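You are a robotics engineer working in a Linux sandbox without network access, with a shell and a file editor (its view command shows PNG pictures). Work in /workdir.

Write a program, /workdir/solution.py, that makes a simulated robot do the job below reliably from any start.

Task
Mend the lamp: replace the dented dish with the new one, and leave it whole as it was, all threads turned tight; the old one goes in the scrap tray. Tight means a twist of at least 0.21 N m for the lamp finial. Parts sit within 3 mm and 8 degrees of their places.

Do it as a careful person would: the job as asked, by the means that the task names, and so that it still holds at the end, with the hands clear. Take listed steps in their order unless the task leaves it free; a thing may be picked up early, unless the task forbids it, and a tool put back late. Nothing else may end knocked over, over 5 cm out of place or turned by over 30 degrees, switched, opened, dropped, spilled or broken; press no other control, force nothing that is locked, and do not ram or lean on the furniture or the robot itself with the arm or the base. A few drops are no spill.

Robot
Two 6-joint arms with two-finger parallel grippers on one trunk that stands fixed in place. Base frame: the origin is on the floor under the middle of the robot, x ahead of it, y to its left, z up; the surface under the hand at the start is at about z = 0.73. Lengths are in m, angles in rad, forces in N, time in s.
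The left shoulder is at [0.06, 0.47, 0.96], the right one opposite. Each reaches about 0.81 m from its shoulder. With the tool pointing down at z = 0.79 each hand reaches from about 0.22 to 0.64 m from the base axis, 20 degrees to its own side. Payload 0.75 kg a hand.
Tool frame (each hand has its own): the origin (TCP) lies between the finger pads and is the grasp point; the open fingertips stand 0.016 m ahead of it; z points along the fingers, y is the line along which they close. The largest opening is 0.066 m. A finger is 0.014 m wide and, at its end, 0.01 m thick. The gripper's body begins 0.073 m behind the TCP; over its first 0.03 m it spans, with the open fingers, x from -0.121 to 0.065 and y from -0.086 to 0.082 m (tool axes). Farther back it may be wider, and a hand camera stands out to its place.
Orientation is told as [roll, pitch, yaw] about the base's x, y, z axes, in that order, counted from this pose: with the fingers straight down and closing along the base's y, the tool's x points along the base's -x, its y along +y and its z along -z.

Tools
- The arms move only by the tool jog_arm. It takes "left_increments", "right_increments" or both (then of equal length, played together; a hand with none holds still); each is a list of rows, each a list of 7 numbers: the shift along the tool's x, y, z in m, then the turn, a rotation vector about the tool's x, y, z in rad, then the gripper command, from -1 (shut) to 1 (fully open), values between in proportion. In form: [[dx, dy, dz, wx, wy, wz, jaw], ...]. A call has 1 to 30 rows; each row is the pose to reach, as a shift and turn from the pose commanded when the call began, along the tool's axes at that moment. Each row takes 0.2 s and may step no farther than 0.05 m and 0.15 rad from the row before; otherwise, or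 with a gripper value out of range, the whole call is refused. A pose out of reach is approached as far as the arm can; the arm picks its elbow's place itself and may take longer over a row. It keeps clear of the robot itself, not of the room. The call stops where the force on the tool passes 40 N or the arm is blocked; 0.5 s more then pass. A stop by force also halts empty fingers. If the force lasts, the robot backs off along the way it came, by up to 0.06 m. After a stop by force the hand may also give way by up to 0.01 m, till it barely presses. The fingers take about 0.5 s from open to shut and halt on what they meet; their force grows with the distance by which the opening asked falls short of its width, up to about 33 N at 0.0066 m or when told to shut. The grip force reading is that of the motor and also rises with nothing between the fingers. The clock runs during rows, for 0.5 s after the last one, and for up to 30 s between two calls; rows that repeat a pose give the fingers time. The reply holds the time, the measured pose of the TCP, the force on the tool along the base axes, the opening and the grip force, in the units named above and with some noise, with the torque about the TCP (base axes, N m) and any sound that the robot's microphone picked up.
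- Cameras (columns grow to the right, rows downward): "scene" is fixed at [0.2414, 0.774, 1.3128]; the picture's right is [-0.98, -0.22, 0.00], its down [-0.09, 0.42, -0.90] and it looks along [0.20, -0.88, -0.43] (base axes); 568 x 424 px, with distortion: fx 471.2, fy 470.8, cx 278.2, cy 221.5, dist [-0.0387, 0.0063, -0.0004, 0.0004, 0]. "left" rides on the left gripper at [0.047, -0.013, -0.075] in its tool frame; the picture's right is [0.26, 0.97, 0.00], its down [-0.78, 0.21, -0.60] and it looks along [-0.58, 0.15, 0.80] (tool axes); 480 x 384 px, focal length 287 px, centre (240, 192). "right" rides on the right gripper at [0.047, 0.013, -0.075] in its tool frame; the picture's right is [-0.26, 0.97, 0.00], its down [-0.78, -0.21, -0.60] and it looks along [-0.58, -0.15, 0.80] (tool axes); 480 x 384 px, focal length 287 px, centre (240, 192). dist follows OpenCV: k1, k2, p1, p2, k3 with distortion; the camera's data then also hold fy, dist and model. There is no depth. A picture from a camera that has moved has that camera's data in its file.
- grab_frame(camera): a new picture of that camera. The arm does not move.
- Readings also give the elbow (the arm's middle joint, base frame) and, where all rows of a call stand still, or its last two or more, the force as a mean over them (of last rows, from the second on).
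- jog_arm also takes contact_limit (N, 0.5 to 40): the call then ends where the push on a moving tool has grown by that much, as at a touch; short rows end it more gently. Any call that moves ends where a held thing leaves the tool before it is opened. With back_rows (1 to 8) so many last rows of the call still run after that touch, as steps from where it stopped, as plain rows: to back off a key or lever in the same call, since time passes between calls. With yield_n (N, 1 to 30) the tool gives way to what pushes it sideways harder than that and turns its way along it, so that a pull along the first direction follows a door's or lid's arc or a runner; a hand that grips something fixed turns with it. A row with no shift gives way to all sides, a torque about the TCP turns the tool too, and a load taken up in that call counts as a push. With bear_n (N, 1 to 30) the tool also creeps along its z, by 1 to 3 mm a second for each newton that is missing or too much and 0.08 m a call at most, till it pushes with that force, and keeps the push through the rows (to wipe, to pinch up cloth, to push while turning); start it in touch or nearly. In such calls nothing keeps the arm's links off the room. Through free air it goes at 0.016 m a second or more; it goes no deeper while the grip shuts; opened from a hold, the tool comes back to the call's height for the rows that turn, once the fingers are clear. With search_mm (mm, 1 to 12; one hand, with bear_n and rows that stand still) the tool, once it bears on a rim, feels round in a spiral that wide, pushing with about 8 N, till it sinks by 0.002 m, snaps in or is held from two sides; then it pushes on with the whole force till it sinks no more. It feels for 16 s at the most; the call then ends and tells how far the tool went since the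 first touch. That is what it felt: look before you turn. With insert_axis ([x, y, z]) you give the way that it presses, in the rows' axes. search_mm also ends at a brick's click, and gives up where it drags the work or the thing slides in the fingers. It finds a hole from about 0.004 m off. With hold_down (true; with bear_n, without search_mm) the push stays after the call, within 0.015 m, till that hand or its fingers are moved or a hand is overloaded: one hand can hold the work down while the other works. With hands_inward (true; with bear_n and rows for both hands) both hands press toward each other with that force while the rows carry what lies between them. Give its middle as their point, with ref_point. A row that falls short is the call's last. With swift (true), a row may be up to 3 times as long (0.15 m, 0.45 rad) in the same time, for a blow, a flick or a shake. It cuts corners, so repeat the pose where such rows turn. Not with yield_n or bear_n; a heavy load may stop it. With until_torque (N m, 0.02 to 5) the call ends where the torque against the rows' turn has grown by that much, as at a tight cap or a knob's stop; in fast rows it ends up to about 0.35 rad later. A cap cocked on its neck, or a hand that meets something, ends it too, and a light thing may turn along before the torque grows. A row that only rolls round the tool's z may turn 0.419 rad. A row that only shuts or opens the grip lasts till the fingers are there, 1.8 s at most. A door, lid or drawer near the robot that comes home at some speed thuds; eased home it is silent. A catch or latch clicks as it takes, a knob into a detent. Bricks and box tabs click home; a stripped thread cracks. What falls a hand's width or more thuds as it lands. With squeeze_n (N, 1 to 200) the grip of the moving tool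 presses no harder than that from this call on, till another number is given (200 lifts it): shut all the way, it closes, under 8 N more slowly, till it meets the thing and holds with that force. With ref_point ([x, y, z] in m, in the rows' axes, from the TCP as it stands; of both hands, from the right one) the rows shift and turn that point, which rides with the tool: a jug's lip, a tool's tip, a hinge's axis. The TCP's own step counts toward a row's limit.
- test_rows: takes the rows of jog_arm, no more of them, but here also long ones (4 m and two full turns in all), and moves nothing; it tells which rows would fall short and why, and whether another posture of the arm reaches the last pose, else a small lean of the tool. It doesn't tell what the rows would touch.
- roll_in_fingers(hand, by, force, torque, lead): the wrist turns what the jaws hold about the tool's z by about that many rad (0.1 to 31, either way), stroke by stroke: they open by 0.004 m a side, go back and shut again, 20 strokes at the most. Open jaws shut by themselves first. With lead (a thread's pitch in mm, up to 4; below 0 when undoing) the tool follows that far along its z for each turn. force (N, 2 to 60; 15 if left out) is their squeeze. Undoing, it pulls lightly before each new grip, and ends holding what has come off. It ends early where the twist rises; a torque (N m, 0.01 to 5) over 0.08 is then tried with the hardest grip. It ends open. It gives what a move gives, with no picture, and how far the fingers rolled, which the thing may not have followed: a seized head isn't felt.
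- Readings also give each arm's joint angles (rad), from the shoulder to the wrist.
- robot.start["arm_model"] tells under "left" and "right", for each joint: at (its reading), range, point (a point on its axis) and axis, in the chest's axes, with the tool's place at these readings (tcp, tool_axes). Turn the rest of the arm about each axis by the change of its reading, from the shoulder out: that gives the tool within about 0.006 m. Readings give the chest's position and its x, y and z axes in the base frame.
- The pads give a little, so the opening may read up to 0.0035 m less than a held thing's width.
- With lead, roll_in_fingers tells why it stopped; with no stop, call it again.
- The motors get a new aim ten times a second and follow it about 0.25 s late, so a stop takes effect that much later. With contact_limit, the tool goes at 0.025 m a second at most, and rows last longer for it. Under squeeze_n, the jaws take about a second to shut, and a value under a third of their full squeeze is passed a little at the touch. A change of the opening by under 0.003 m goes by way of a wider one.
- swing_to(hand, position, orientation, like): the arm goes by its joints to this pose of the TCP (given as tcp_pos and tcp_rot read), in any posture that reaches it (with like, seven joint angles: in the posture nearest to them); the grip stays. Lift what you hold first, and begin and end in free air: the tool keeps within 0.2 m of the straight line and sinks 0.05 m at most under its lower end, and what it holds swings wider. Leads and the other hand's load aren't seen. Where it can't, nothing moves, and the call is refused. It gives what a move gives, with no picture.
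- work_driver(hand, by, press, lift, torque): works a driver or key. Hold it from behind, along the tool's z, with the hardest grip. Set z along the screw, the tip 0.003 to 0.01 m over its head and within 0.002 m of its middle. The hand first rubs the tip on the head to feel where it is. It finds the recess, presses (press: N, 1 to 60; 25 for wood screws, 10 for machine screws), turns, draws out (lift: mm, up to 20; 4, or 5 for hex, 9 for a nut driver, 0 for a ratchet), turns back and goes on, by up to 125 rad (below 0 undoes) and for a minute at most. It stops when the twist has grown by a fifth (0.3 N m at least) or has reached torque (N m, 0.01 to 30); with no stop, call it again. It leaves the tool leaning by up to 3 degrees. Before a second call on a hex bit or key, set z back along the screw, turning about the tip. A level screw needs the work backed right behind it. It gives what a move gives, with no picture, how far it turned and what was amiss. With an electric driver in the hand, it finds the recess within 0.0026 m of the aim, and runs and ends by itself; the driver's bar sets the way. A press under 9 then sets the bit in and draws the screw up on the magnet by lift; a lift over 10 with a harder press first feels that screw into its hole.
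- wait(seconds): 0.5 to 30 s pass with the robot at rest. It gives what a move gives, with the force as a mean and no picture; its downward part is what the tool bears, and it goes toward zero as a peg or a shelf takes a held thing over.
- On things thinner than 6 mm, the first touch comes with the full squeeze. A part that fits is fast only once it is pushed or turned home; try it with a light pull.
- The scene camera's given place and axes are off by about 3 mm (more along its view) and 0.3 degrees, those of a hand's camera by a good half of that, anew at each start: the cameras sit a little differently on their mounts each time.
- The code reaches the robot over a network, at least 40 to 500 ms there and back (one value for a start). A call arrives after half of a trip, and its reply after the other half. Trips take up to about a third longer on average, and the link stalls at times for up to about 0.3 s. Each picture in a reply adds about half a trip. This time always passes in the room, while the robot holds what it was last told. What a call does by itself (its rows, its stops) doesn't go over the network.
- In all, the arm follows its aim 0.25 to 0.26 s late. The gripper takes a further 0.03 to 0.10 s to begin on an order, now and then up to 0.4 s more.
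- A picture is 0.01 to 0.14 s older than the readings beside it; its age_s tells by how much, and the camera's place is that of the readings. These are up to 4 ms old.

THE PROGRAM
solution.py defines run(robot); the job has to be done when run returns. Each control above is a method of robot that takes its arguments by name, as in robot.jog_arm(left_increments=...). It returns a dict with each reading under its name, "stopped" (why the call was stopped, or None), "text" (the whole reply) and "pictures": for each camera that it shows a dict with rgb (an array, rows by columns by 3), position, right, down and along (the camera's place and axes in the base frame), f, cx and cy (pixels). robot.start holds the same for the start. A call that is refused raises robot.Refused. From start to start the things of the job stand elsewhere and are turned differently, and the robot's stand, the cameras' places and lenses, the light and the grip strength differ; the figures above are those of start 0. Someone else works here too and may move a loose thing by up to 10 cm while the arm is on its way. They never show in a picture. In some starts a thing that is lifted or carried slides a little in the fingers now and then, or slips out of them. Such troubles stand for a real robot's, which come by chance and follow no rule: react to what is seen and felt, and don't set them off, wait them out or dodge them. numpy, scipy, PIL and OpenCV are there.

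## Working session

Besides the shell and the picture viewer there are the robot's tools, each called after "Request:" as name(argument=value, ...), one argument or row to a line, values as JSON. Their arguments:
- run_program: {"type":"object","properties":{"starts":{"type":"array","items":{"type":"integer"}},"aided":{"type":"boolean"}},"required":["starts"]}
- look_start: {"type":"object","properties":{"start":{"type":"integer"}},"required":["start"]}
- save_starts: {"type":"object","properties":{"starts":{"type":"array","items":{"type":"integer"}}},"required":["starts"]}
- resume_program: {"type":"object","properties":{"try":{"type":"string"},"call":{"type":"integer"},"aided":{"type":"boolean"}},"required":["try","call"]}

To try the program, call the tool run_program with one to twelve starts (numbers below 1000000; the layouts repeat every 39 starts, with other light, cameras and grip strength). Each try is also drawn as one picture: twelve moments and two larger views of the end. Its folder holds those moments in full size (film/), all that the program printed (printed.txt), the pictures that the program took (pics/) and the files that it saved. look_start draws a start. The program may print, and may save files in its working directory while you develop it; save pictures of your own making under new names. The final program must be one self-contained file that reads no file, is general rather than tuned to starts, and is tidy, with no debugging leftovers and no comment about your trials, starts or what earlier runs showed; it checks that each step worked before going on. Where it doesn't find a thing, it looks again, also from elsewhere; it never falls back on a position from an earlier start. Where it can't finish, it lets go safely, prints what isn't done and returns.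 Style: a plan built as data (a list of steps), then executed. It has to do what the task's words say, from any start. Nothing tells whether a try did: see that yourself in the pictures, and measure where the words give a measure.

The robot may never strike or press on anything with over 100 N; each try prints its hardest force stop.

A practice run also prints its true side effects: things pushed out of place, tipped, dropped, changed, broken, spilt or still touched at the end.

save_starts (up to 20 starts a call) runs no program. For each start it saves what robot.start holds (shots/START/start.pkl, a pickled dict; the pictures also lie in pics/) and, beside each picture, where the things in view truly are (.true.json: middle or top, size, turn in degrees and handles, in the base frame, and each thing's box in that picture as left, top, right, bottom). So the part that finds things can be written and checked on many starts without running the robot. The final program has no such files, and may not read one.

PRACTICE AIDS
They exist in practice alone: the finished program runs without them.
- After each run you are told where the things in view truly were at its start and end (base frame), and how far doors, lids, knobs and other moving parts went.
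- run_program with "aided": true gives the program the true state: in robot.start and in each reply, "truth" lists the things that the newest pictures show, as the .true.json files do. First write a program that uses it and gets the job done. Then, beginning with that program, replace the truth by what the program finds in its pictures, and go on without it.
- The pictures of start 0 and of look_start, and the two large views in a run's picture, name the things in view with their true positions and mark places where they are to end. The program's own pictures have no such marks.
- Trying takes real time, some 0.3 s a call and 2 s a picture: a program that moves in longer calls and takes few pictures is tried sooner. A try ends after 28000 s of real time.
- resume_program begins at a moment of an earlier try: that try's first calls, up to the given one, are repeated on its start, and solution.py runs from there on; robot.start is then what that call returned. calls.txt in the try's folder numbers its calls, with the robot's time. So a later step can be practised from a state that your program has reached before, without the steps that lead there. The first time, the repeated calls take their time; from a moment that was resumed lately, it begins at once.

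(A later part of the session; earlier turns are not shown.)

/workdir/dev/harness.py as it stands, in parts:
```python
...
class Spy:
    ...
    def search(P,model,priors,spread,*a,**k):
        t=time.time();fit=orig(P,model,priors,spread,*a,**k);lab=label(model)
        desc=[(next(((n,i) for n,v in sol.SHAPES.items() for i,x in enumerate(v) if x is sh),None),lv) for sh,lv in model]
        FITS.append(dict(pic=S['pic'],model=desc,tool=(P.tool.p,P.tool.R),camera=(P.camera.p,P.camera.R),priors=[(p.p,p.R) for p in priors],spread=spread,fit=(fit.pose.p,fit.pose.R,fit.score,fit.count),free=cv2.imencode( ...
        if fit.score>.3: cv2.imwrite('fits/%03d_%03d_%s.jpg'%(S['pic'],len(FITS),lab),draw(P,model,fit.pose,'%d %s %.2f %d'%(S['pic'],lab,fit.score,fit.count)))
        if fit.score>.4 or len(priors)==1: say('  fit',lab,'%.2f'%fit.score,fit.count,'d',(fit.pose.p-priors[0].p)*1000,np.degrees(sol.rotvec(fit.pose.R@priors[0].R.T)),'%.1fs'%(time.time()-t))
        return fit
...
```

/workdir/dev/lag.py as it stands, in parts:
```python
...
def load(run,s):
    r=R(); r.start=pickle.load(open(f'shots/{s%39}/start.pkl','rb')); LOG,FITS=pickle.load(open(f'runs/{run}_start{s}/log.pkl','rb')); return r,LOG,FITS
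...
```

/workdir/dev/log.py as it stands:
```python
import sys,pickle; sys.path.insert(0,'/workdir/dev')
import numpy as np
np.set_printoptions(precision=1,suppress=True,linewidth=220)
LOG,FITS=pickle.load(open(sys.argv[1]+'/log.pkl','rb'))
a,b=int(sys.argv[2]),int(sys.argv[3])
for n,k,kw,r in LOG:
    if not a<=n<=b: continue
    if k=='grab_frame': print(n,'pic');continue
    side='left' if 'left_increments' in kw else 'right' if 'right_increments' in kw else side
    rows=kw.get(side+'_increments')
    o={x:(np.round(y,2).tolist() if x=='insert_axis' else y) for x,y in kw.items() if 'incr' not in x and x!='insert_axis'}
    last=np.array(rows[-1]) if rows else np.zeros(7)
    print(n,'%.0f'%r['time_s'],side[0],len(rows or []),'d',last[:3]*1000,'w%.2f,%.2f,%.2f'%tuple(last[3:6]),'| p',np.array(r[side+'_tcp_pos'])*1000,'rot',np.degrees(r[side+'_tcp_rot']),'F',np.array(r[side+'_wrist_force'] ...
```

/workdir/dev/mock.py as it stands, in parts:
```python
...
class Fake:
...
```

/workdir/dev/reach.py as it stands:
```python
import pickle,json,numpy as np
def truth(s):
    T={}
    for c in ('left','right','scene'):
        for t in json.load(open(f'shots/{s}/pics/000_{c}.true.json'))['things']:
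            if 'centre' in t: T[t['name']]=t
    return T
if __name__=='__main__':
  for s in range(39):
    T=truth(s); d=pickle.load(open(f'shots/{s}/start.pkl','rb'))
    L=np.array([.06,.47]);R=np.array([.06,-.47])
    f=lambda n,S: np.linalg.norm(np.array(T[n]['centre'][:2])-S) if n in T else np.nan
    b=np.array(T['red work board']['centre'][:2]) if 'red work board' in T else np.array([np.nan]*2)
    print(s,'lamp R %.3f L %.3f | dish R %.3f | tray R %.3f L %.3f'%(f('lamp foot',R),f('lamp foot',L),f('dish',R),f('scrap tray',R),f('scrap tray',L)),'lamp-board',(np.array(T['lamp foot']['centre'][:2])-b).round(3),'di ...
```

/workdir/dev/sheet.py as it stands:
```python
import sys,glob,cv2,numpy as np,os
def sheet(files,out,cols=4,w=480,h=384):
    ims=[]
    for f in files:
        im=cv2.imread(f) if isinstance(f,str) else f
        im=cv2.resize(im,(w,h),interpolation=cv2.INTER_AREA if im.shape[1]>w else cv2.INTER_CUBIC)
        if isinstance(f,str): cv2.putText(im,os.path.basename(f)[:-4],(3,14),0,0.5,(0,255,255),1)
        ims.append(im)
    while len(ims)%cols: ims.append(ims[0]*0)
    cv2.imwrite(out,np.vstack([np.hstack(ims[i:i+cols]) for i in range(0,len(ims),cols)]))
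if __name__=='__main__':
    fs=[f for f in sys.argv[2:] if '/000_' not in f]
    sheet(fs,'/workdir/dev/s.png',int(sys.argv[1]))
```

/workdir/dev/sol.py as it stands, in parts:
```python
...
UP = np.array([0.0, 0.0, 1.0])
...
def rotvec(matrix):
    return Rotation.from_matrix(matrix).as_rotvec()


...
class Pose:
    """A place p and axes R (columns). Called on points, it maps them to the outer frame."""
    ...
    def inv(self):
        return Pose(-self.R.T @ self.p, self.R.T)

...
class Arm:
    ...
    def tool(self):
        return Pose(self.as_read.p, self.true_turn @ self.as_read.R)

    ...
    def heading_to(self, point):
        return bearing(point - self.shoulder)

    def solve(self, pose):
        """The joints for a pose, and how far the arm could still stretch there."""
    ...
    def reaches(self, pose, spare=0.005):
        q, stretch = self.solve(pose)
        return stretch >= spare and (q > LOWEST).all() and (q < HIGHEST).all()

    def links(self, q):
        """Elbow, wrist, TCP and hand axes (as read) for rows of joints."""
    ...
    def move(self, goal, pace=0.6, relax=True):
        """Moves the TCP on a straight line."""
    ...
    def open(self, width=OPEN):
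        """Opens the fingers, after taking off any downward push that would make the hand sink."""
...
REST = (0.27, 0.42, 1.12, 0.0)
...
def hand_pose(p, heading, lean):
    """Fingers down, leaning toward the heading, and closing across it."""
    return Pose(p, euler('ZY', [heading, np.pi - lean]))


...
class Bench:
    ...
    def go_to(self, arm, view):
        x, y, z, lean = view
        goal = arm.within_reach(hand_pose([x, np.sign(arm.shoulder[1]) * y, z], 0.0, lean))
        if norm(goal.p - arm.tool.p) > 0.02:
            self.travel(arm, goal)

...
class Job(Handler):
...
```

```bash
cd /workdir; cat > /tmp/w.py <<'E'
import re,sys,numpy as np
from collections import defaultdict
R=sys.argv[1]
for s in sys.argv[2:]:
    D=defaultdict(list)
    for l in open(f'runs/{R}_start{s}/dev.txt'):
        if 'X lean' in l: print('== start',s,l.split('X')[1].strip()[:25])
        m=re.search(r'walk (\S+) (-?1) foot \[(.*?)\] lost (\S+) hand \[(.*?)\] open \[(.*?)\]',l)
        if m:
            f=np.array(m[3].split(),float);f[2]=(f[2]+180)%360-180;D[m[1]].append('%s(%d,%d %d° l%d)'%('u' if m[2]=='1' else 'D',*f,float(m[4])))
    for k in sorted(D): print('  %-6s'%k,*D[k])
E
python /tmp/w.py 023 8 22 16 1 7 19 25 26 0 5 12 35; grep -h refused runs/023*/dev.txt | head -2
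```

```text
== start 8 lean 0.12 0.0349819017084
  f20    u(0,0 0° l0) u(-2,0 3° l-4) u(-2,-1 2° l-2) D(1,1 0° l1) D(0,0 -1° l2) D(0,0 0° l1)
  f20b3  u(0,0 0° l-1) u(0,0 1° l-2) u(0,0 0° l-1) D(0,0 -1° l2) D(0,1 0° l1) D(0,0 -1° l3)
  f8     u(0,0 0° l-1) u(0,0 0° l-1) u(-2,0 1° l-2) D(0,1 0° l2) D(0,0 0° l3) D(0,1 -1° l2)
  p20b6  u(0,0 0° l-1) u(0,0 0° l0) u(0,0 0° l-1) D(1,1 -1° l2) D(0,2 -1° l3) D(0,1 -1° l2)
  p8     u(0,0 0° l-4) u(0,0 1° l-2) u(-2,1 3° l-5) D(2,-1 -3° l5) D(0,0 0° l5) D(0,0 0° l2)
== start 22 lean 0.2 0.02650615076681
  f20    u(0,0 0° l-1) u(-1,0 1° l-2) u(-2,1 2° l-3) D(0,0 0° l1) D(0,0 0° l1) D(0,0 0° l1)
  f20b3  u(1,0 0° l-1) u(0,0 1° l-3) u(0,0 0° l-3) D(0,0 0° l1) D(0,0 -1° l1) D(0,0 0° l1)
  f8     u(0,1 0° l-1) u(0,0 0° l-1) u(-1,0 1° l-2) D(0,0 0° l1) D(0,0 0° l2) D(0,0 0° l1)
  p20b6  u(0,0 0° l-2) u(0,0 1° l-3) u(0,0 0° l-2) D(1,1 0° l2) D(0,0 0° l1) D(0,0 0° l2)
  p8     u(-1,1 2° l-3) u(-4,1 5° l-6) u(-1,-3 13° l-15) D(0,-1 0° l1) D(0,0 -2° l4) D(0,0 0° l1)
== start 16 lean 0.24000000000000002 
  f20    u(-1,-1 2° l-2) u(0,0 0° l0) u(-1,0 2° l-2) D(0,0 0° l-1) D(0,0 0° l0) D(0,0 0° l0)
  f20b3  u(0,0 1° l-1) u(0,0 0° l0) u(2,0 2° l-3) D(0,0 0° l0) D(0,0 0° l0) D(0,0 0° l1)
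  f8     u(-1,0 0° l-1) u(0,0 0° l-3) u(0,0 0° l-1) D(0,0 0° l0) D(1,-1 -1° l2) D(0,0 0° l0)
  p20b6  u(1,0 0° l-1) u(0,0 0° l-1) u(1,0 1° l-2) D(0,2 -1° l1) D(0,0 0° l1) D(0,0 0° l1)
  p8     u(-2,-1 10° l-11) u(0,0 0° l-1) u(-4,-1 5° l-6) D(1,-1 0° l0) D(3,-4 -6° l7) D(2,-4 -5° l5)
== start 1 lean 0.12 0.0403730807184
  f20    u(0,-1 1° l-2) u(0,0 0° l-1) u(1,1 1° l-3) D(0,0 0° l1) D(0,0 0° l1) D(-3,0 -3° l4)
  f20b3  u(0,0 0° l-1) u(0,-1 0° l-1) u(0,0 0° l-1) D(0,0 0° l0) D(0,0 0° l0) D(0,0 0° l1)
  f8     u(0,0 0° l-1) u(0,-1 0° l-1) u(0,0 0° l-2) D(0,0 0° l3) D(0,0 0° l1) D(0,0 0° l2)
  p20b6  u(0,0 0° l-2) u(0,-1 1° l-3) u(0,-2 2° l-5) D(0,0 0° l1) D(0,0 0° l1) D(0,0 0° l1)
  p8     u(0,0 0° l-10) u(2,3 3° l-6) u(1,0 1° l-6) D(-6,-1 -6° l12) D(0,0 0° l3) D(-4,0 -4° l5)
== start 7 lean 0.0 0.01788883124228
  20     u(0,-1 0° l-1) u(0,0 0° l0) D(0,2 -2° l3) D(0,1 -1° l2)
  20b3   u(3,-1 2° l-3) u(0,0 0° l0) D(1,1 -6° l6) D(0,0 0° l1)
  33b10  u(1,0 1° l-1) u(3,0 3° l-4) D(0,0 0° l0) D(1,3 -2° l2)
  5      u(0,0 0° l-3) u(0,0 2° l-3) D(1,-1 -2° l4) D(0,-1 -1° l3)
  8      u(1,0 1° l-3) u(2,-1 3° l-4) D(0,1 -1° l5) D(0,2 -2° l6)
== start 19 lean 0.0 0.01954143615876
  33b10  u(0,0 0° l0) u(1,0 1° l-1) D(0,0 0° l-1)
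  8      u(-2,-1 2° l-4) u(0,0 0° l0) D(1,0 0° l0) D(2,-3 -4° l5)
== start 25 lean 0.0 0.01793746801767
  20     u(0,0 0° l0) u(0,0 0° l0) D(0,0 0° l1) D(0,0 0° l1)
  20b3   u(0,0 0° l-1) u(0,0 0° l0) D(1,0 0° l0) D(0,0 0° l0)
  33b10  u(0,0 0° l0) u(-1,0 1° l0) D(1,-1 0° l-1) D(0,0 0° l0)
  5      u(0,0 0° l-5) u(0,3 4° l-4) D(0,0 -1° l3) D(1,0 0° l2)
  8      u(0,0 0° l-1) u(0,1 3° l-3) D(0,0 0° l1) D(-1,0 0° l1)
== start 26 lean 0.0 0.03024537318182
  20     u(0,0 0° l-1) u(0,0 0° l0) D(0,1 -2° l3) D(-2,1 -18° l18)
  20b3   u(1,1 2° l-3) u(2,0 2° l-2) D(0,2 -3° l4) D(0,0 0° l0)
  33b10  u(1,0 1° l-2) u(2,1 4° l-4) D(0,0 0° l-1) D(0,0 -1° l1)
  5      u(0,0 0° l-11) u(0,0 1° l-6) D(0,3 -5° l6) D(-1,1 -1° l19)
  8      u(0,0 0° l-6) u(1,0 1° l-1) D(0,1 -9° l10) D(0,0 -7° l9)
== start 0 lean 0.0 0.07885131255396
  20     u(0,0 0° l0) u(2,0 2° l-3) D(0,1 -4° l5) D(0,2 -2° l3)
  20b3   u(0,1 1° l-2) u(1,0 0° l0) D(0,2 -2° l4) D(1,3 -4° l6)
  33b10  u(0,0 1° l-1) u(2,0 2° l-3) D(0,2 -1° l1) D(0,4 -4° l4)
  5      u(0,0 0° l-3) u(0,0 0° l-2) D(0,0 0° l1) D(0,0 0° l3)
  8      u(0,0 0° l-5) u(0,0 0° l0) D(0,1 -2° l4) D(0,0 0° l1)
== start 5 lean 0.0 0.13672727904725
  20     u(0,0 0° l-1) u(0,-1 1° l-2) D(0,-1 -4° l5) D(0,0 -1° l1)
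  20b3   u(1,0 0° l-1) u(0,0 1° l-2) D(0,2 -2° l3) D(0,0 0° l1)
  33b10  u(1,0 2° l-3) u(1,0 0° l0) D(1,1 -1° l1) D(0,0 0° l0)
  5      u(0,0 0° l-3) u(0,0 0° l-1) D(0,0 0° l1) D(0,0 0° l1)
  8      u(0,0 1° l-2) u(0,0 0° l0) D(0,0 -1° l2) D(-1,1 -6° l7)
== start 12 lean 0.0 0.03745638704578
  20     u(0,0 0° l-1) u(0,0 0° l0) D(0,0 0° l0) D(0,-1 -1° l2)
  20b3   u(0,0 0° l0) u(1,0 0° l-1) D(0,0 0° l0) D(0,0 0° l1)
  33b10  u(4,0 4° l-5) u(0,0 0° l1) D(0,0 0° l0) D(0,0 0° l-1)
  5      u(0,0 1° l-4) u(0,0 0° l-1) D(1,-2 -3° l5) D(0,-2 -2° l3)
  8      u(0,0 0° l-1) u(0,0 0° l-1) D(0,0 0° l0) D(-1,-2 -6° l7)
== start 35 lean 0.0 0.04888084015145
  20     u(0,0 0° l-1) u(-4,-1 8° l-8) D(-3,2 -83° l83) D(-5,1 -67° l67)
  20b3   u(-2,2 3° l-3) u(0,0 0° l-1) D(0,0 0° l0) D(0,0 0° l0)
  33b10  u(3,0 2° l-2) u(2,0 2° l-1) D(0,0 0° l-1) D(0,0 -1° l1)
  5      u(0,0 0° l-2) u(-2,-2 10° l-10) D(-3,-3 -9° l11) D(0,0 0° l2)
  8      u(0,0 0° l-1) u(0,0 0° l0) D(0,0 0° l1) D(0,0 0° l0)
```

```bash
cd /workdir; for s in 8 16 1; do echo == $s; grep " X " runs/023_start$s/dev.txt | grep -v walk | cut -c1- | sed -n '18,31p'; grep -E "TEXT|STOP" runs/023_start$s/dev.txt | head; done; python dev/log.py runs/023_start8 78 100; python - <<'E'
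import pickle
LOG,_=pickle.load(open('runs/023_start8/log.pkl','rb'))
print(LOG[90][3]['text'])
E
```

```text
== 8
101   137 X step -0.04 h -16 0.24 0.31 0.24 truth [ 485. -101.  -92.   -3.] p [484.7 -99.4 959.4] Fz 10.0
105   140 X step -0.04 h -22 0.32 0.31 0.38 truth [ 485. -100.  -93.   -8.] p [484.9 -98.9 959.4] Fz 9.9
109   143 X step -0.04 h -29 0.19 0.24 0.21 truth [ 485. -100.  -93.   -8.] p [485.9 -98.1 958.8] Fz 10.7
113   146 X step -0.04 h -37 0.19 0.22 0.20 truth [ 485. -100.  -93.  -15.] p [486.1 -97.8 958.8] Fz 8.6
117   150 X step -0.04 h -43 0.21 0.19 0.21 truth [485. -99. -94. -20.] p [486.3 -97.2 958.7] Fz 12.7
125   162 X loosen [485. -99. -94. -20.] h -26
129   165 X step 0.04 h -21 -0.30 -0.41 -0.35 truth [485. -99. -94. -20.] p [485.6 -97.5 960.4] Fz 10.2
133   168 X step 0.04 h -14 -0.31 -0.27 -0.25 truth [486. -99. -94. -19.] p [485.9 -97.3 959.9] Fz 3.1
137   171 X step 0.04 h -7 -0.23 -0.32 -0.29 truth [486. -99. -94. -19.] p [486.6 -97.3 959. ] Fz 3.7
141   175 X step 0.04 h -0 -0.43 -0.41 -0.34 truth [486. -99. -94. -18.] p [486.8 -96.7 958.2] Fz 12.6
145   178 X step 0.04 h 6 -0.28 -0.28 -0.35 truth [486. -99. -93. -18.] p [486.2 -97.  957.5] Fz 11.8
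149   181 X step 0.04 h 14 -0.25 -0.17 -0.16 truth [486. -99. -93. -12.] p [486.2 -97.  957. ] Fz 10.5
153   184 X step 0.04 h 22 -0.12 -0.17 -0.09 truth [486. -99. -93.  -5.] p [486.1 -97.  956.8] Fz 6.1
157   188 X step 0.04 h 29 -0.13 -0.20 -0.07 truth [486. -99. -93.   2.] p [486.1 -97.  956.6] Fz 6.5
== 16
 91   134 X step -0.04 h -16 0.23 0.19 0.27 truth [ 415.   10. -103.   -5.] p [410.7  15.5 965.8] Fz 8.5
 95   137 X step -0.04 h -22 0.32 0.33 0.29 truth [ 415.   10. -103.  -10.] p [410.9  16.  965.7] Fz 9.6
 99   141 X step -0.04 h -29 0.33 0.31 0.33 truth [ 415.   10. -103.  -12.] p [411.1  16.5 964.9] Fz 8.7
103   145 X step -0.04 h -37 0.26 0.24 0.20 truth [ 415.   10. -104.  -11.] p [411.6  16.7 963.8] Fz 8.3
107   149 X step -0.04 h -43 0.18 0.24 0.29 truth [ 415.   10. -104.  -12.] p [411.8  16.9 963.2] Fz 8.8
115   162 X loosen [ 415.   11. -104.  -12.] h -26
119   166 X step 0.04 h -21 -0.15 -0.22 -0.31 truth [ 416.   10. -103.  -12.] p [411.3  14.7 967.1] Fz 9.7
123   169 X step 0.04 h -15 -0.32 -0.35 -0.32 truth [ 416.   11. -102.  -10.] p [412.2  14.7 966.9] Fz 10.2
127   173 X step 0.04 h -7 -0.26 -0.29 -0.21 truth [ 416.   11. -102.   -3.] p [412.9  14.5 966.8] Fz 11.8
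131   177 X step 0.04 h -0 -0.23 -0.15 -0.17 truth [ 417.   11. -102.    4.] p [413.1  14.3 966.5] Fz 11.6
135   180 X step 0.04 h 7 -0.18 -0.05 -0.17 truth [ 417.   11. -102.   11.] p [413.8  14.6 966.3] Fz 14.5
139   184 X step 0.04 h 13 -0.14 -0.12 -0.19 truth [ 417.   11. -101.   16.] p [414.   14.2 966. ] Fz 6.6
143   188 X step 0.04 h 21 -0.17 -0.14 -0.10 truth [ 417.   11. -101.   24.] p [414.7  13.8 965.5] Fz 7.6
147   192 X step 0.04 h 28 -0.16 -0.07 -0.14 truth [ 417.   11. -101.   30.] p [415.3  14.  965.3] Fz 10.9
== 1
101   136 X step -0.04 h -16 0.26 0.25 0.27 truth [ 414.   37. -133.   -1.] p [412.9  42.  964.2] Fz 11.1
105   140 X step -0.04 h -23 0.30 0.25 0.25 truth [ 414.   37. -133.   -3.] p [413.1  41.4 963.4] Fz 10.4
109   143 X step -0.04 h -29 0.21 0.25 0.31 truth [ 414.   37. -133.   -3.] p [413.7  40.8 962.9] Fz 10.0
113   146 X step -0.04 h -36 0.32 0.27 0.33 truth [ 414.   37. -133.   -8.] p [413.8  40.7 962.7] Fz 9.0
117   149 X step -0.04 h -43 0.35 0.33 0.38 truth [ 414.   37. -134.  -11.] p [413.9  40.4 962.6] Fz 8.9
131   172 X loosen [ 414.   37. -134.  -12.] h -26
135   174 X step 0.04 h -21 -0.05 -0.17 -0.22 truth [ 412.   34. -130.  -12.] p [411.9  38.2 960.1] Fz 12.3
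139   178 X step 0.04 h -14 -0.28 -0.29 -0.26 truth [ 412.   33. -129.   -9.] p [411.4  36.5 959.6] Fz 12.2
143   181 X step 0.04 h -8 -0.29 -0.26 -0.27 truth [ 412.   33. -128.   -3.] p [411.4  36.3 959.3] Fz 12.8
147   184 X step 0.04 h -1 -0.26 -0.24 -0.24 truth [ 412.   32. -128.    4.] p [411.3  36.  959.1] Fz 8.7
151   187 X step 0.04 h 7 -0.22 -0.16 -0.19 truth [ 412.   32. -127.    9.] p [411.2  35.1 958.6] Fz 11.0
155   190 X step 0.04 h 14 -0.12 -0.21 -0.14 truth [ 412.   31. -127.   16.] p [411.3  34.5 958.5] Fz 8.0
159   193 X step 0.04 h 20 -0.16 -0.08 -0.13 truth [ 412.   31. -126.   21.] p [411.3  34.1 958.1] Fz 10.8
163   196 X step 0.04 h 27 -0.16 -0.13 -0.09 truth [ 412.   30. -126.   28.] p [411.3  32.9 957.9] Fz 11.0
78 119 r 1 d [-0.  0.  0.] w0.01,0.00,0.04 | p [ 485.4 -104.8  958.2] rot [-3.  -6.3 62.4] F [ 3.8  4.3 11.6] Tz 0.12 w 27.7 {'bear_n': 8} 
79 120 r 1 d [-0.  0.  0.] w0.01,0.00,0.04 | p [ 485.5 -104.6  958.3] rot [-3.1 -6.4 59.9] F [ 3.7  4.  10.4] Tz 0.12 w 27.7 {'bear_n': 8} 
80 120 r 1 d [-0.  0.  0.] w0.01,0.00,0.04 | p [ 485.4 -104.5  958.3] rot [-3.1 -6.6 57.8] F [ 3.4  4.  11.4] Tz 0.14 w 27.7 {'bear_n': 8} 
81 pic
82 122 r 1 d [-0.1  0.   0. ] w0.01,0.00,0.04 | p [ 485.3 -104.4  958.4] rot [-3.2 -6.7 55.6] F [ 3.9  4.  10.6] Tz 0.15 w 27.7 {'bear_n': 8} 
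83 123 r 1 d [-0.1  0.   0. ] w0.01,0.00,0.04 | p [ 485.3 -104.3  958.4] rot [-3.2 -6.8 53.2] F [ 3.2  3.1 10.5] Tz 0.15 w 27.7 {'bear_n': 8} 
84 124 r 1 d [-0.1  0.   0. ] w0.01,0.00,0.04 | p [ 485.1 -103.9  958.8] rot [-3.3 -7.  51.1] F [ 4.   3.5 12.3] Tz 0.15 w 27.7 {'bear_n': 8} 
85 pic
86 125 r 1 d [-0.1 -0.   0. ] w0.01,0.00,0.04 | p [ 485.1 -103.8  958.8] rot [-3.3 -7.2 48.5] F [ 2.7  3.2 11.6] Tz 0.11 w 27.7 {'bear_n': 8} 
87 126 r 1 d [-0.1 -0.   0. ] w0.01,0.00,0.04 | p [ 485.1 -103.7  958.9] rot [-3.3 -7.3 46.5] F [ 3.9  3.1 11.9] Tz 0.15 w 27.7 {'bear_n': 8} 
88 127 r 1 d [-0.1 -0.   0. ] w0.01,0.00,0.04 | p [ 485.  -103.6  958.9] rot [-3.3 -7.4 44.3] F [1.7 3.1 9.9] Tz 0.14 w 27.7 {'bear_n': 8} 
89 pic
90 128 r 1 d [-0.1  0.   0. ] w0.01,0.00,0.04 | p [ 485.  -103.5  959. ] rot [-3.3 -7.6 42.3] F [-3.7 -2.   6.7] Tz 0.21 w 27.7 {'bear_n': 8} 
91 129 r 1 d [-0.1  0.   0. ] w0.01,0.00,0.04 | p [ 485.  -103.2  958.9] rot [-3.4 -7.8 39.6] F [-1.9 -2.3 10.3] Tz 0.12 w 27.7 {'bear_n': 8} 
92 130 r 1 d [-0.1 -0.   0. ] w0.01,0.00,0.04 | p [ 484.9 -102.7  959. ] rot [-3.3 -7.9 37.9] F [-10.1 -10.7   4.8] Tz 0.24 w 27.7 {'bear_n': 8} 
93 pic
94 132 r 1 d [-0.1 -0.   0. ] w0.01,0.00,0.04 | p [ 484.9 -102.5  959.1] rot [-3.3 -8.  35.7] F [-12.3  -9.5   4.5] Tz 0.22 w 27.7 {'bear_n': 8} 
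95 132 r 1 d [-0.1 -0.   0. ] w0.01,0.00,0.04 | p [ 484.9 -102.4  959.1] rot [-3.3 -8.2 33.6] F [-6.3 -3.6 11.1] Tz 0.20 w 27.7 {'bear_n': 8} 
96 133 r 1 d [-0.1 -0.   0. ] w0.01,0.00,0.04 | p [ 484.9 -100.8  959. ] rot [-3.3 -8.7 31.3] F [ 0.2  1.5 13.4] Tz 0.23 w 27.7 {'bear_n': 8} 
97 pic
98 135 r 1 d [-0.2 -0.   0. ] w0.01,0.00,0.04 | p [ 484.9 -100.6  959.1] rot [-3.3 -8.9 29.4] F [-2.7 -1.2 11.2] Tz 0.27 w 27.7 {'bear_n': 8} 
99 136 r 1 d [-0.2 -0.   0. ] w0.01,0.00,0.04 | p [ 484.8 -100.5  959.1] rot [-3.2 -9.  27.3] F [-9.8 -8.3  7.6] Tz 0.34 w 27.7 {'bear_n': 8} 
100 137 r 1 d [-0.2 -0.   0. ] w0.01,0.00,0.04 | p [484.7 -99.4 959.4] rot [-3.1 -9.2 24.7] F [-11.2  -9.4  10. ] Tz 0.27 w 27.7 {'bear_n': 8} 
time_s: 129.3
left_tcp_pos: [0.2682, 0.4183, 1.1173]
left_tcp_rot: [-0.005, 0.012, -0.002]
left_wrist_force: [0.5, 1.1, -0.1]
left_wrist_torque: [0.02, 0.04, -0.02]
left_width: 0.0661
left_grasp_force: 0.1
left_joint angles: [0.237, -0.45, 0.0, 1.817, 0.007, 1.787, 0.236]
left_elbow: [-0.0147, 0.4884, 1.2583]
right_tcp_pos: [0.485, -0.1032, 0.9589]
right_tcp_rot: [-0.059, -0.136, 0.691]
right_wrist_force: [-1.9, -2.3, 10.3]
right_wrist_torque: [0.14, 0.24, 0.12]
right_width: 0.0277
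right_grasp_force: 32.7
right_joint angles: [0.735, 0.679, 0.0, 0.888, -0.065, 1.44, 0.051]
right_elbow: [0.2349, -0.3128, 1.1556]
right joints allow a turn about the tool's z of: [2.967, -2.967]
chest position: [-0.0002, -0.0002, 0.96]
chest axes: [[1.0, 0.0, 0.0003], [0.0, 1.0, 0.0001], [-0.0003, -0.0001, 1.0]]
```

```bash
cd /workdir; grep -n -B8 -A3 "PRINT Could" runs/022_start3/dev.txt | cut -c1-150; ls runs/022_start3/fits | awk -F_ '$1>=195 && $1<=215' | tr '\n' ' '; grep -B12 -A25 "left the tool" runs/022_start9/dev.txt | cut -c1-170
```

```text
123-210   467 TEXT ["right hand out of reach, approached as far as the arm can: row 1 (row 1: the arm would meet the robot's body; short by 0.013 m an
124-213   472   fit short 0.52 337 d [-0.5 -0.3  0.5] [-0.2  0.5 -0.1] 0.2s
125-213   472   fit short 0.52 337 d [-0.6 -0.3  0.4] [-0.4  0.6 -0.6] 0.2s
126-215   478   fit short 0.48 337 d [ 0.  -0.  -0.1] [-0.   0.2  0. ] 0.2s
127-215   478   fit short 0.49 337 d [ 0.  -0.  -0.1] [-0.   0.2  0. ] 0.2s
128-215   478   fit foot+foot+longs+dented 0.78 31 d [1.  5.1 0.3] [ 0.4 -0.1  0.7] 0.5s
129-215   478   fit foot+foot+longs+dented 0.82 31 d [0.8 5.7 2. ] [ 0.3 -0.4 -0.1] 0.9s
130-215   478   fit foot+foot+longs+dented 0.83 31 d [0.8 5.4 2.2] [ 0.1 -0.5 -0.2] 1.3s
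131:215   478 PRINT Could not put on the short stem: the lamp is not under the hand
132-215   478 ===== put on the short stem
133-220   491   fit short 0.52 337 d [-0. -0. -0.] [-0.1 -0.   0. ] 0.2s
134-220   491   fit short 0.52 337 d [-0.  -0.  -0.1] [-0.1 -0.   0.1] 0.2s
195_088_foot+foot+longs.jpg 195_089_foot+foot+longs+dented.jpg 198_091_short.jpg 200_092_short.jpg 202_093_short.jpg 213_094_short.jpg 213_095_short.jpg 215_096_short.jpg 215_097_short.jpg 215_098_foot+foot+longs+dented.jpg 215_099_foot+foot+longs+dented.jpg 215_100_foot+foot+longs+dented.jpg  77   180   fit finial 0.62 316 d [-0.1 -0.   0.4] [-0.2 -0.1  0. ] 0.3s
 81   194   fit finial 0.63 307 d [-0.  -0.  -3.3] [-0.3 -0.  -0. ] 0.2s
 81   194   fit finial 0.64 305 d [-0.  -0.  -3.5] [-0.3  0.1 -0.1] 0.3s
 88   206   fit finial 0.72 189 d [-0.5  0.1 -0.3] [ 0.4  0.2 -0. ] 0.3s
 88   206  seen r finial [ 370.8 -349.3  746.5] err [-1.2 -4.3  1.5] E [ 1.1 -2.   0. ]
 88   206 ===== take off the collar
 90   213   fit foot+foot+longs+dented+short+collar 0.75 330 d [ 0.7 -4.3 -0.1] [-0.4  0.1 -0.1] 0.9s
 90   213  seen r lamp [ 345.5 -158.   746.7] err [ 3.5 -9.   1.2] E [ 1.9 -1.9  0. ]
 92   216   fit foot+foot+longs+dented+short+collar 0.66 522 d [0.  0.1 0.1] [-0.  0.  0.] 1.9s
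 92   216  seen r lamp [ 345.6 -157.8  746.8] err [ 3.6 -8.8  1.3] E [ 1.9 -1.9  0. ]
100   231   fit collar 0.70 239 d [-0.  -0.2  0.1] [-0.1  0.1 -0. ] 0.5s
100   231   fit collar 0.69 239 d [-0.1 -0.3  0.1] [-0.2  0.2  0. ] 0.6s
101   235 STOP stopped in row 8 (right hand): the held thing left the tool; the commanded pose is now the measured one
101   235 TEXT ['heard: thud']
101   235 PRINT Could not take off the collar: the collar slipped out of the fingers
101   235 ===== take off the collar
108   245   fit foot+foot+longs+dented+short 0.75 367 d [-0.3  0.8  0.1] [ 0.2  0.  -0.1] 0.7s
108   245   fit foot+foot+longs+dented+short+collar 0.47 338 d [1.3 1.8 0. ] [ 0.7 -0.7 -0.1] 0.8s
108   245  seen r lamp [ 345.4 -158.   746.9] err [ 3.4 -9.   1.4] E [ 1.7 -2.   0. ]
109   245   fit collar 0.24 72 d [14.2 -9.5  3.7] [-0.7 -1.6 -0.5] 0.2s
109   245   fit collar 0.30 69 d [-10.7 -24.6  -8. ] [-3.1  1.7 -0.5] 0.1s
109   245   fit collar 0.37 33 d [20.7  8.4 16.4] [-0.1 -2.7  1.4] 0.2s
111   252   fit collar 0.34 40 d [-4.3 -2.  -0.2] [-0.2  0.4 -0.2] 0.1s
111   252   fit collar 0.16 34 d [-5.8  2.   0.4] [0.2 0.4 0.3] 0.2s
111   252   fit collar 0.63 47 d [ -7.4 -34.1  -1.1] [-3.2  0.6 -1.2] 0.2s
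113   255   fit collar 0.68 18 d [-25.  -33.   -4.9] [-3.4  2.6 -0.2] 0.2s
113   255   fit collar 0.24 49 d [ 1.5 -7.3  0.7] [-0.8 -0.2 -0.1] 0.1s
113   255   fit collar 0.22 45 d [0.7 3.2 1.6] [ 0.3 -0.1  0.1] 0.1s
115   258   fit collar 0.49 47 d [-13.4  -2.4  -2.4] [-0.1  1.1  0.6] 0.2s
115   258   fit collar 0.37 47 d [-5.  -1.2 -3.8] [-0.1  0.6 -0. ] 0.1s
115   258   fit collar 0.21 51 d [ 27.6 -42.8   6.5] [-4.5 -2.7  1.2] 0.1s
117   262   fit collar 0.35 31 d [-1.7 -3.  -2.3] [-0.4  0.2  0. ] 0.2s
117   262   fit collar 0.23 34 d [  4.1 -30.5 -17.7] [-3.4  0.2 -1.1] 0.2s
117   262   fit collar 0.38 20 d [7.2 1.3 4.5] [ 0.3 -0.9 -0.1] 0.1s
120   270   fit collar 0.29 44 d [-0.3  4.3 -1.2] [0.3 0.1 0.3] 0.1s
120   270   fit collar 0.36 46 d [ 58.5 -32.2  21. ] [-3.8 -4.8  2.8] 0.2s
120   270   fit collar 0.30 49 d [ 8.9 -5.5  4.3] [-0.6 -1.  -0.1] 0.1s
122   273   fit collar 0.16 49 d [-1.5  0.3 -0.9] [0.  0.2 0. ] 0.2s
```

```bash
cd /workdir; F=runs/022_start3/fits; python dev/log.py runs/022_start3 203 215; grep -h "TEXT" runs/022*/dev.txt runs/021*/dev.txt | cut -c1-260 | grep -v "search\|felt" | head -20; python dev/log.py runs/022_start9 93 104; python dev/sheet.py 3 $F/213_094_short.jpg $F/215_097_short.jpg $F/215_099*.jpg runs/022_start9/fits/100_*collar.jpg $(ls runs/022_start9/fits/108*|head -1)
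```

```text
203 462 r 5 d [-2.   0.9  5.7] w-0.01,0.00,0.00 | p [263.5 146.3 776. ] rot [ -4.2 -24.1  61.5] F [ -5.3 -13.4   1.9] Tz -0.03 w 65.8  
204 462 r 5 d [-1.3  1.8  5.3] w-0.01,0.00,-0.00 | p [263.5 146.4 776.1] rot [ -4.2 -24.1  61.5] F [ -3.2 -14.1   2.8] Tz 0.00 w 65.8  
205 463 r 5 d [-1.2  1.7  5.4] w-0.01,0.00,-0.00 | p [263.6 146.5 776.1] rot [ -4.2 -24.2  61.5] F [ -3.8 -14.1   2.7] Tz -0.03 w 65.8  
206 464 r 5 d [-1.1  1.8  5.3] w-0.01,0.01,-0.00 | p [263.7 146.6 776.2] rot [ -4.2 -24.2  61.5] F [ -3.5 -13.3   1.8] Tz -0.01 w 65.8  
207 465 r 5 d [-0.9  1.8  5.3] w-0.01,0.01,-0.00 | p [263.7 146.7 776.2] rot [ -4.2 -24.2  61.5] F [ -3.7 -12.2   2. ] Tz 0.04 w 65.8  
208 466 r 5 d [-0.8  1.7  5.3] w-0.01,0.01,-0.00 | p [263.8 146.7 776.2] rot [ -4.2 -24.2  61.5] F [ -3.6 -10.1   2.5] Tz 0.01 w 65.8  
209 466 r 5 d [-0.8  1.8  5.3] w-0.01,0.01,-0.00 | p [263.8 146.8 776.2] rot [ -4.2 -24.2  61.5] F [ -3.1 -10.8   2.9] Tz -0.01 w 65.8  
210 467 r 5 d [-0.7  1.8  5.3] w-0.01,0.01,-0.00 | p [264.  147.  776.1] rot [ -4.2 -24.2  61.5] F [-2.5 -9.6  2.3] Tz -0.01 w 65.8  
211 469 r 1 d [0. 0. 0.] w0.00,0.00,0.00 | p [264.4 148.4 776.4] rot [ -4.  -24.6  61.6] F [1.6 4.5 1.9] Tz -0.05 w 29.2 {'squeeze_n': 20} 
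212 472 r 10 d [-17.5  -2.7 -38.1] w0.00,-0.00,-0.00 | p [263.3 144.4 805.4] rot [ -4.3 -23.4  61.9] F [ 1.9  7.9 -2.3] Tz 0.00 w 29.2  
213 pic
214 478 r 19 d [  65.4 -237.7 -230. ] w0.40,0.01,0.87 | p [ 384.1 -100.6 1010.8] rot [ -3.  -26.6   5.6] F [-0.1  0.9 -0.9] Tz 0.10 w 29.2  
215 pic
205   512 TEXT ['the right tool went since the first touch: [-0.0001, 0.0009, -0.0003]']
226   574 TEXT ['the right tool went since the first touch: [0.0039, 0.0036, 0.0009]']
249   644 TEXT ['the right tool went since the first touch: [0.0001, 0.0002, -0.001]']
448  1071 TEXT ['the right tool went since the first touch: [-0.0014, 0.0006, -0.0012]']
201   461 TEXT ["right hand out of reach, approached as far as the arm can: row 4 (row 4: the arm would meet the robot's body; short by 0.006 m and 0.0 rad)"]
203   462 TEXT ["right hand out of reach, approached as far as the arm can: row 1 (row 1: the arm would meet the robot's body; short by 0.012 m and 0.017 rad)"]
204   462 TEXT ["right hand out of reach, approached as far as the arm can: row 1 (row 1: the arm would meet the robot's body; short by 0.012 m and 0.017 rad)"]
205   463 TEXT ["right hand out of reach, approached as far as the arm can: row 1 (row 1: the arm would meet the robot's body; short by 0.012 m and 0.017 rad)"]
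206   464 TEXT ["right hand out of reach, approached as far as the arm can: row 1 (row 1: the arm would meet the robot's body; short by 0.012 m and 0.017 rad)"]
207   465 TEXT ["right hand out of reach, approached as far as the arm can: row 1 (row 1: the arm would meet the robot's body; short by 0.013 m and 0.017 rad)"]
208   466 TEXT ["right hand out of reach, approached as far as the arm can: row 1 (row 1: the arm would meet the robot's body; short by 0.013 m and 0.017 rad)"]
209   466 TEXT ["right hand out of reach, approached as far as the arm can: row 1 (row 1: the arm would meet the robot's body; short by 0.012 m and 0.017 rad)"]
210   467 TEXT ["right hand out of reach, approached as far as the arm can: row 1 (row 1: the arm would meet the robot's body; short by 0.013 m and 0.017 rad)"]
244   547 TEXT ['the right tool went since the first touch: [0.0012, 0.0006, -0.0453]']
264   605 TEXT ['the right tool went since the first touch: [0.0, -0.0036, -0.0001]']
297   689 TEXT ['the right tool went since the first touch: [0.0002, -0.0025, -0.002]']
234   591 TEXT ['the right tool went since the first touch: [-0.0009, -0.0012, -0.0242]']
259   663 TEXT ['the right tool went since the first touch: [-0.0025, 0.0003, -0.0001]']
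376   955 TEXT ['the right tool went since the first touch: [0.0, 0.0001, -0.0005]']
395  1016 TEXT ['the right tool went since the first touch: [0.0006, -0.0023, -0.0002]']
93 220 r 5 d [-1.5  0.   2.5] w0.00,0.00,-0.00 | p [ 344.9 -158.1  944.2] rot [ 0.1  2.8 48.2] F [ 1.   1.2 -0.2] Tz 0.00 w 66.1  
94 221 r 5 d [-0.6 -0.3 -1.6] w-0.00,-0.00,0.00 | p [ 344.7 -158.6  944.6] rot [ 0.   2.9 47.9] F [ 1.6  3.1 -0.2] Tz -0.02 w 66.1  
95 223 r 5 d [-1.1 -0.1 -1.2] w-0.00,-0.00,-0.00 | p [ 345.8 -156.4  948. ] rot [ 0.3  2.6 48.1] F [2.  1.5 0.6] Tz 0.03 w 66.1  
96 225 r 5 d [ 1.1 -0.8  2.3] w0.00,0.00,0.00 | p [ 347.5 -157.9  946.1] rot [-0.2  2.4 47.8] F [1.9 1.9 0.8] Tz 0.00 w 66.1  
97 226 r 5 d [1.2 1.5 0.4] w-0.01,0.01,-0.00 | p [ 344.6 -158.3  945.5] rot [ 0.3  3.  48.1] F [0.6 0.5 0.4] Tz 0.01 w 66.1  
98 228 r 1 d [0. 0. 0.] w0.00,0.00,0.00 | p [ 344.5 -158.2  945.4] rot [ 0.3  3.  48.2] F [0.2 0.5 1.6] Tz -0.01 w 41.7 {'squeeze_n': 20} 
99 231 r 11 d [  2.4   0.2 -44.9] w0.00,0.00,0.00 | p [ 343.7 -159.   986.8] rot [ 0.3  3.3 48.2] F [ 2.3  3.  -0.4] Tz -0.01 w 41.6  
100 pic
101 235 r 19 d [ 100.2 -265.4  143.1] w0.01,-0.01,0.79 | p [ 411.9 -223.2  972.1] rot [-0.6  3.5 33.7] F [-2.8 -0.9 -3.5] Tz -0.02 w 7.4  stopped in row 8 (right hand): the held thing left
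102 236 l 1 d [0. 0. 0.] w0.00,0.00,0.00 | p [ 270.3  418.6 1118.9] rot [ 1.   1.5 -0.2] F [0.  1.3 0.2] Tz 0.01 w 65.8  
103 236 l 1 d [0. 0. 0.] w0.00,0.00,0.00 | p [ 270.3  418.6 1118.9] rot [ 1.   1.5 -0.2] F [-0.6 -0.5 -0.6] Tz -0.01 w 65.8  
104 237 r 1 d [0. 0. 0.] w0.00,0.00,0.00 | p [ 412.1 -222.8  972.6] rot [-0.5  3.4 33.6] F [ 2.8  1.8 -0.3] Tz -0.02 w 33.1  grep: runs/021*/dev.txt: No such file or directory
```

View /workdir/dev/s.png

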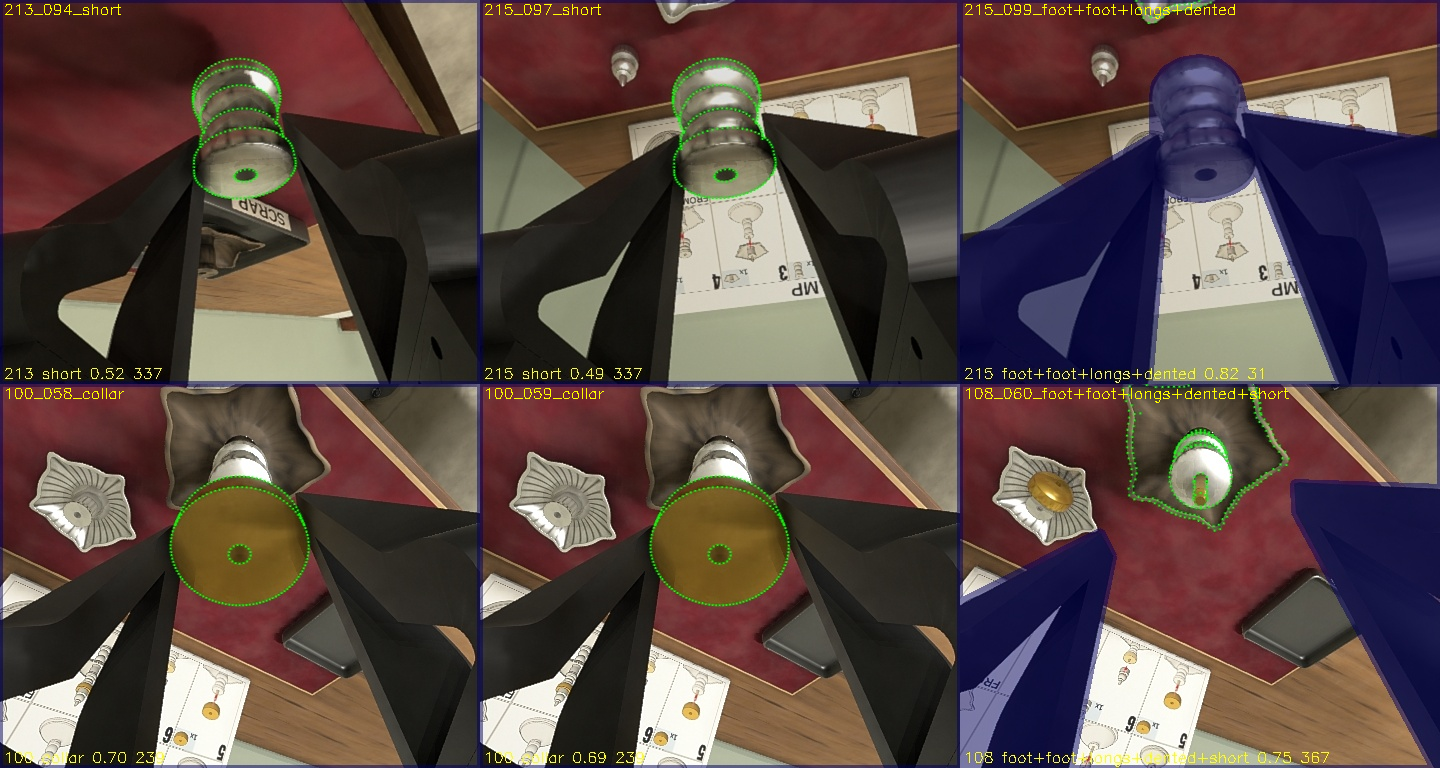

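```bash
cd /workdir; cat > dev/exp2.py <<'E'
import sys,traceback,re,pickle; sys.path.insert(0,'/workdir/dev')
import sol
from sol import *
def run(robot):
    job=Job(robot);arm=job.right;job.go_to(job.left,REST);arm.move(arm.tool+.04*UP);out=[];first=True
    for y in (-.3,-.2,-.1,0,.08,.15):
      for z in (.77,.96):
        for lean,dh in ((0,0),(0,1.57),(0,-1.57),(0,2.6),(.4,0),(.7,0)):
            xs=np.arange(.36,.07,-.01);poses=[]
            for x in xs:
                p=np.array([x,y,z]);poses.append(hand_pose(p,arm.heading_to(p)+dh,lean))
            ok=[arm.reaches(p) for p in poses]
            if not any(ok): continue
            k0=ok.index(True);poses=poses[k0:];xs=xs[k0:]
            rows=[np.r_[(arm.tool.inv@p).p,rotvec((arm.tool.inv@p).R),1].tolist() for p in poses]
            try: r=robot.test_rows(right_increments=rows)
            except robot.Refused as e: print('refused',e);continue
            if first: print(r['text']);first=False
            out.append((y,z,lean,dh,xs,[(p.p,p.R) for p in poses],r['text']))
    pickle.dump(out,open('probe.pkl','wb'))
E
cp dev/exp2.py solution.py
```

```text
(no output)
```

Request:
run_program(
  starts=[0],
  aided=true,
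)

```text
start 0: the program ran to its end; ended at 29 s after 59 calls; force stops 0; side effects: none; picture: runs/024_start0/film.png
truly, at the start (base frame, m): lamp foot middle [0.403, -0.126, 0.847], turned -45.0 degrees; long stem middle [0.403, -0.126, 0.818], turned -45.0 degrees; dish middle [0.57, -0.162, 0.765], turned -94.0 degrees; short stem middle [0.403, -0.126, 0.905], turned -45.0 degrees; lotus collar middle [0.403, -0.126, 0.932], turned -45.0 degrees; lamp finial middle [0.403, -0.126, 0.967], turned -45.0 degrees; dented dish middle [0.403, -0.126, 0.867], turned -45.0 degrees; scrap tray top [0.512, 0.16, 0.749], turned -90.0 degrees; red work board middle [0.499, -0.115, 0.737], turned -90.0 degrees; scrap tray middle [0.512, 0.16, 0.757], turned -90.0 degrees
truly, at the end (base frame, m): lamp foot middle [0.403, -0.126, 0.847], turned -45.0 degrees; long stem middle [0.403, -0.126, 0.818], turned -45.0 degrees; dish middle [0.57, -0.162, 0.765], turned -94.0 degrees; short stem middle [0.403, -0.126, 0.905], turned -45.0 degrees; lotus collar middle [0.403, -0.126, 0.932], turned -45.0 degrees; lamp finial middle [0.403, -0.126, 0.967], turned -45.0 degrees; dented dish middle [0.403, -0.126, 0.867], turned -45.0 degrees; scrap tray top [0.512, 0.16, 0.749], turned -90.0 degrees; red work board middle [0.499, -0.115, 0.737], turned -90.0 degrees
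right hand would fall short: row 14, 15, 16, 17, 18, 19, 20, 21, 22, 23, 24, 25, 26, 27, 28, 29 (row 14: the arm would meet the robot's body; short by 0.004 m and 0.017 rad; no clear posture reaches the last pose from here)
```

```bash
cd /workdir; cat > /tmp/p.py <<'E'
import sys,re; sys.path.insert(0,'/workdir/dev')
from mock import *
arm=Job(Fake(0)).right
for y,z,lean,dh,xs,poses,t in pickle.load(open('runs/024_start0/probe.pkl','rb')):
    m=re.search(r'short: row ([\d, ]+) \(row \d+: ([^;]*)',t)
    if not m: print(y,z,lean,dh,'free');continue
    rows=[int(k) for k in m[1].split(',')];k=rows[0]-1
    q=arm.solve(Pose(*poses[k]))[0];e,w,_,_=arm.links(q)
    print(y,z,lean,dh,'x=%.2f'%xs[k],'(from %.2f)'%xs[0],'elbow',e[0],'wrist',w[0],m[2][:40],len(rows)==len(xs)-k)
E
python /tmp/p.py
```

```text
-0.3 0.77 0 0 x=0.23 (from 0.36) elbow [ 0.14 -0.39  1.24] wrist [ 0.23 -0.3   0.97] the arm would meet the robot's body True
-0.3 0.77 0 1.57 x=0.23 (from 0.36) elbow [ 0.14 -0.39  1.24] wrist [ 0.23 -0.3   0.97] the arm would meet the robot's body True
-0.3 0.77 0 -1.57 x=0.23 (from 0.36) elbow [ 0.14 -0.39  1.24] wrist [ 0.23 -0.3   0.97] the arm would meet the robot's body True
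-0.3 0.77 0 2.6 x=0.34 (from 0.36) elbow [ 0.2  -0.39  1.22] wrist [ 0.34 -0.3   0.97] joint 6 at its end (1 is at the shoulder True
-0.3 0.96 0 0 free
-0.3 0.96 0 1.57 free
-0.3 0.96 0 -1.57 free
-0.3 0.96 0 2.6 x=0.34 (from 0.36) elbow [ 0.1  -0.45  1.26] wrist [ 0.34 -0.3   1.16] joint 6 at its end (1 is at the shoulder True
-0.3 0.96 0.4 0 free
-0.3 0.96 0.7 0 free
-0.2 0.77 0 0 x=0.23 (from 0.36) elbow [ 0.14 -0.34  1.22] wrist [ 0.23 -0.2   0.97] the arm would meet the robot's body True
-0.2 0.77 0 1.57 x=0.22 (from 0.36) elbow [ 0.14 -0.34  1.22] wrist [ 0.22 -0.2   0.97] the arm would meet the robot's body True
-0.2 0.77 0 -1.57 x=0.22 (from 0.36) elbow [ 0.14 -0.34  1.22] wrist [ 0.22 -0.2   0.97] the arm would meet the robot's body True
-0.2 0.77 0 2.6 x=0.36 (from 0.36) elbow [ 0.21 -0.34  1.19] wrist [ 0.36 -0.2   0.97] joint 6 at its end (1 is at the shoulder True
-0.2 0.96 0 0 free
-0.2 0.96 0 1.57 free
-0.2 0.96 0 -1.57 free
-0.2 0.96 0 2.6 x=0.36 (from 0.36) elbow [ 0.15 -0.39  1.24] wrist [ 0.36 -0.2   1.16] joint 6 at its end (1 is at the shoulder True
-0.2 0.96 0.4 0 free
-0.2 0.96 0.7 0 free
-0.1 0.77 0 0 x=0.23 (from 0.36) elbow [ 0.14 -0.29  1.19] wrist [ 0.23 -0.1   0.97] the arm would meet the robot's body True
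-0.1 0.77 0 1.57 x=0.21 (from 0.36) elbow [ 0.13 -0.29  1.19] wrist [ 0.21 -0.1   0.97] the arm would meet the robot's body True
-0.1 0.77 0 -1.57 x=0.21 (from 0.36) elbow [ 0.13 -0.29  1.19] wrist [ 0.21 -0.1   0.97] the arm would meet the robot's body True
-0.1 0.77 0 2.6 x=0.36 (from 0.36) elbow [ 0.21 -0.29  1.15] wrist [ 0.36 -0.1   0.97] joint 6 at its end (1 is at the shoulder True
-0.1 0.77 0.4 0 x=0.26 (from 0.36) elbow [ 0.15 -0.31  1.21] wrist [ 0.22 -0.17  0.95] the arm would meet the robot's body True
-0.1 0.96 0 0 free
-0.1 0.96 0 1.57 free
-0.1 0.96 0 -1.57 free
-0.1 0.96 0 2.6 x=0.36 (from 0.36) elbow [ 0.17 -0.33  1.21] wrist [ 0.36 -0.1   1.16] joint 6 at its end (1 is at the shoulder True
-0.1 0.96 0.4 0 free
-0.1 0.96 0.7 0 free
0 0.77 0 0 x=0.23 (from 0.36) elbow [ 0.15 -0.23  1.14] wrist [ 0.23 -0.    0.97] the arm would meet the robot's body True
0 0.77 0 1.57 x=0.21 (from 0.36) elbow [ 0.14 -0.23  1.14] wrist [0.21 0.   0.97] the arm would meet the robot's body True
0 0.77 0 -1.57 x=0.21 (from 0.36) elbow [ 0.14 -0.23  1.14] wrist [0.21 0.   0.97] the arm would meet the robot's body True
0 0.77 0 2.6 x=0.36 (from 0.36) elbow [ 0.21 -0.23  1.08] wrist [0.36 0.   0.97] joint 6 at its end (1 is at the shoulder True
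0 0.77 0.4 0 x=0.25 (from 0.36) elbow [ 0.14 -0.26  1.17] wrist [ 0.22 -0.07  0.95] the arm would meet the robot's body True
0 0.96 0 0 free
0 0.96 0 1.57 free
0 0.96 0 -1.57 free
0 0.96 0 2.6 x=0.36 (from 0.36) elbow [ 0.2  -0.25  1.12] wrist [0.36 0.   1.16] joint 6 at its end (1 is at the shoulder True
0 0.96 0.4 0 free
0 0.96 0.7 0 free
0.08 0.77 0 0 x=0.23 (from 0.29) elbow [ 0.15 -0.19  1.06] wrist [0.23 0.08 0.97] the arm would meet the robot's body True
0.08 0.77 0 1.57 x=0.21 (from 0.29) elbow [ 0.14 -0.19  1.07] wrist [0.21 0.08 0.97] the arm would meet the robot's body True
0.08 0.77 0 -1.57 x=0.21 (from 0.29) elbow [ 0.14 -0.19  1.07] wrist [0.21 0.08 0.97] the arm would meet the robot's body True
0.08 0.77 0 2.6 x=0.29 (from 0.29) elbow [ 0.18 -0.19  1.02] wrist [0.29 0.08 0.97] joint 6 at its end (1 is at the shoulder True
0.08 0.77 0.4 0 x=0.25 (from 0.36) elbow [ 0.14 -0.23  1.12] wrist [0.22 0.01 0.95] the arm would meet the robot's body True
0.08 0.96 0 0 free
0.08 0.96 0 1.57 free
0.08 0.96 0 -1.57 free
0.08 0.96 0 2.6 x=0.19 (from 0.19) elbow [ 0.12 -0.21  1.1 ] wrist [0.19 0.08 1.16] joint 6 at its end (1 is at the shoulder True
0.08 0.96 0.4 0 free
0.08 0.96 0.7 0 free
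0.15 0.77 0.4 0 x=0.24 (from 0.31) elbow [ 0.14 -0.19  1.06] wrist [0.22 0.08 0.95] the arm would meet the robot's body True
0.15 0.77 0.7 0 x=0.26 (from 0.36) elbow [ 0.14 -0.21  1.09] wrist [0.22 0.03 0.92] the arm would meet the robot's body True
0.15 0.96 0.4 0 free
0.15 0.96 0.7 0 free
```

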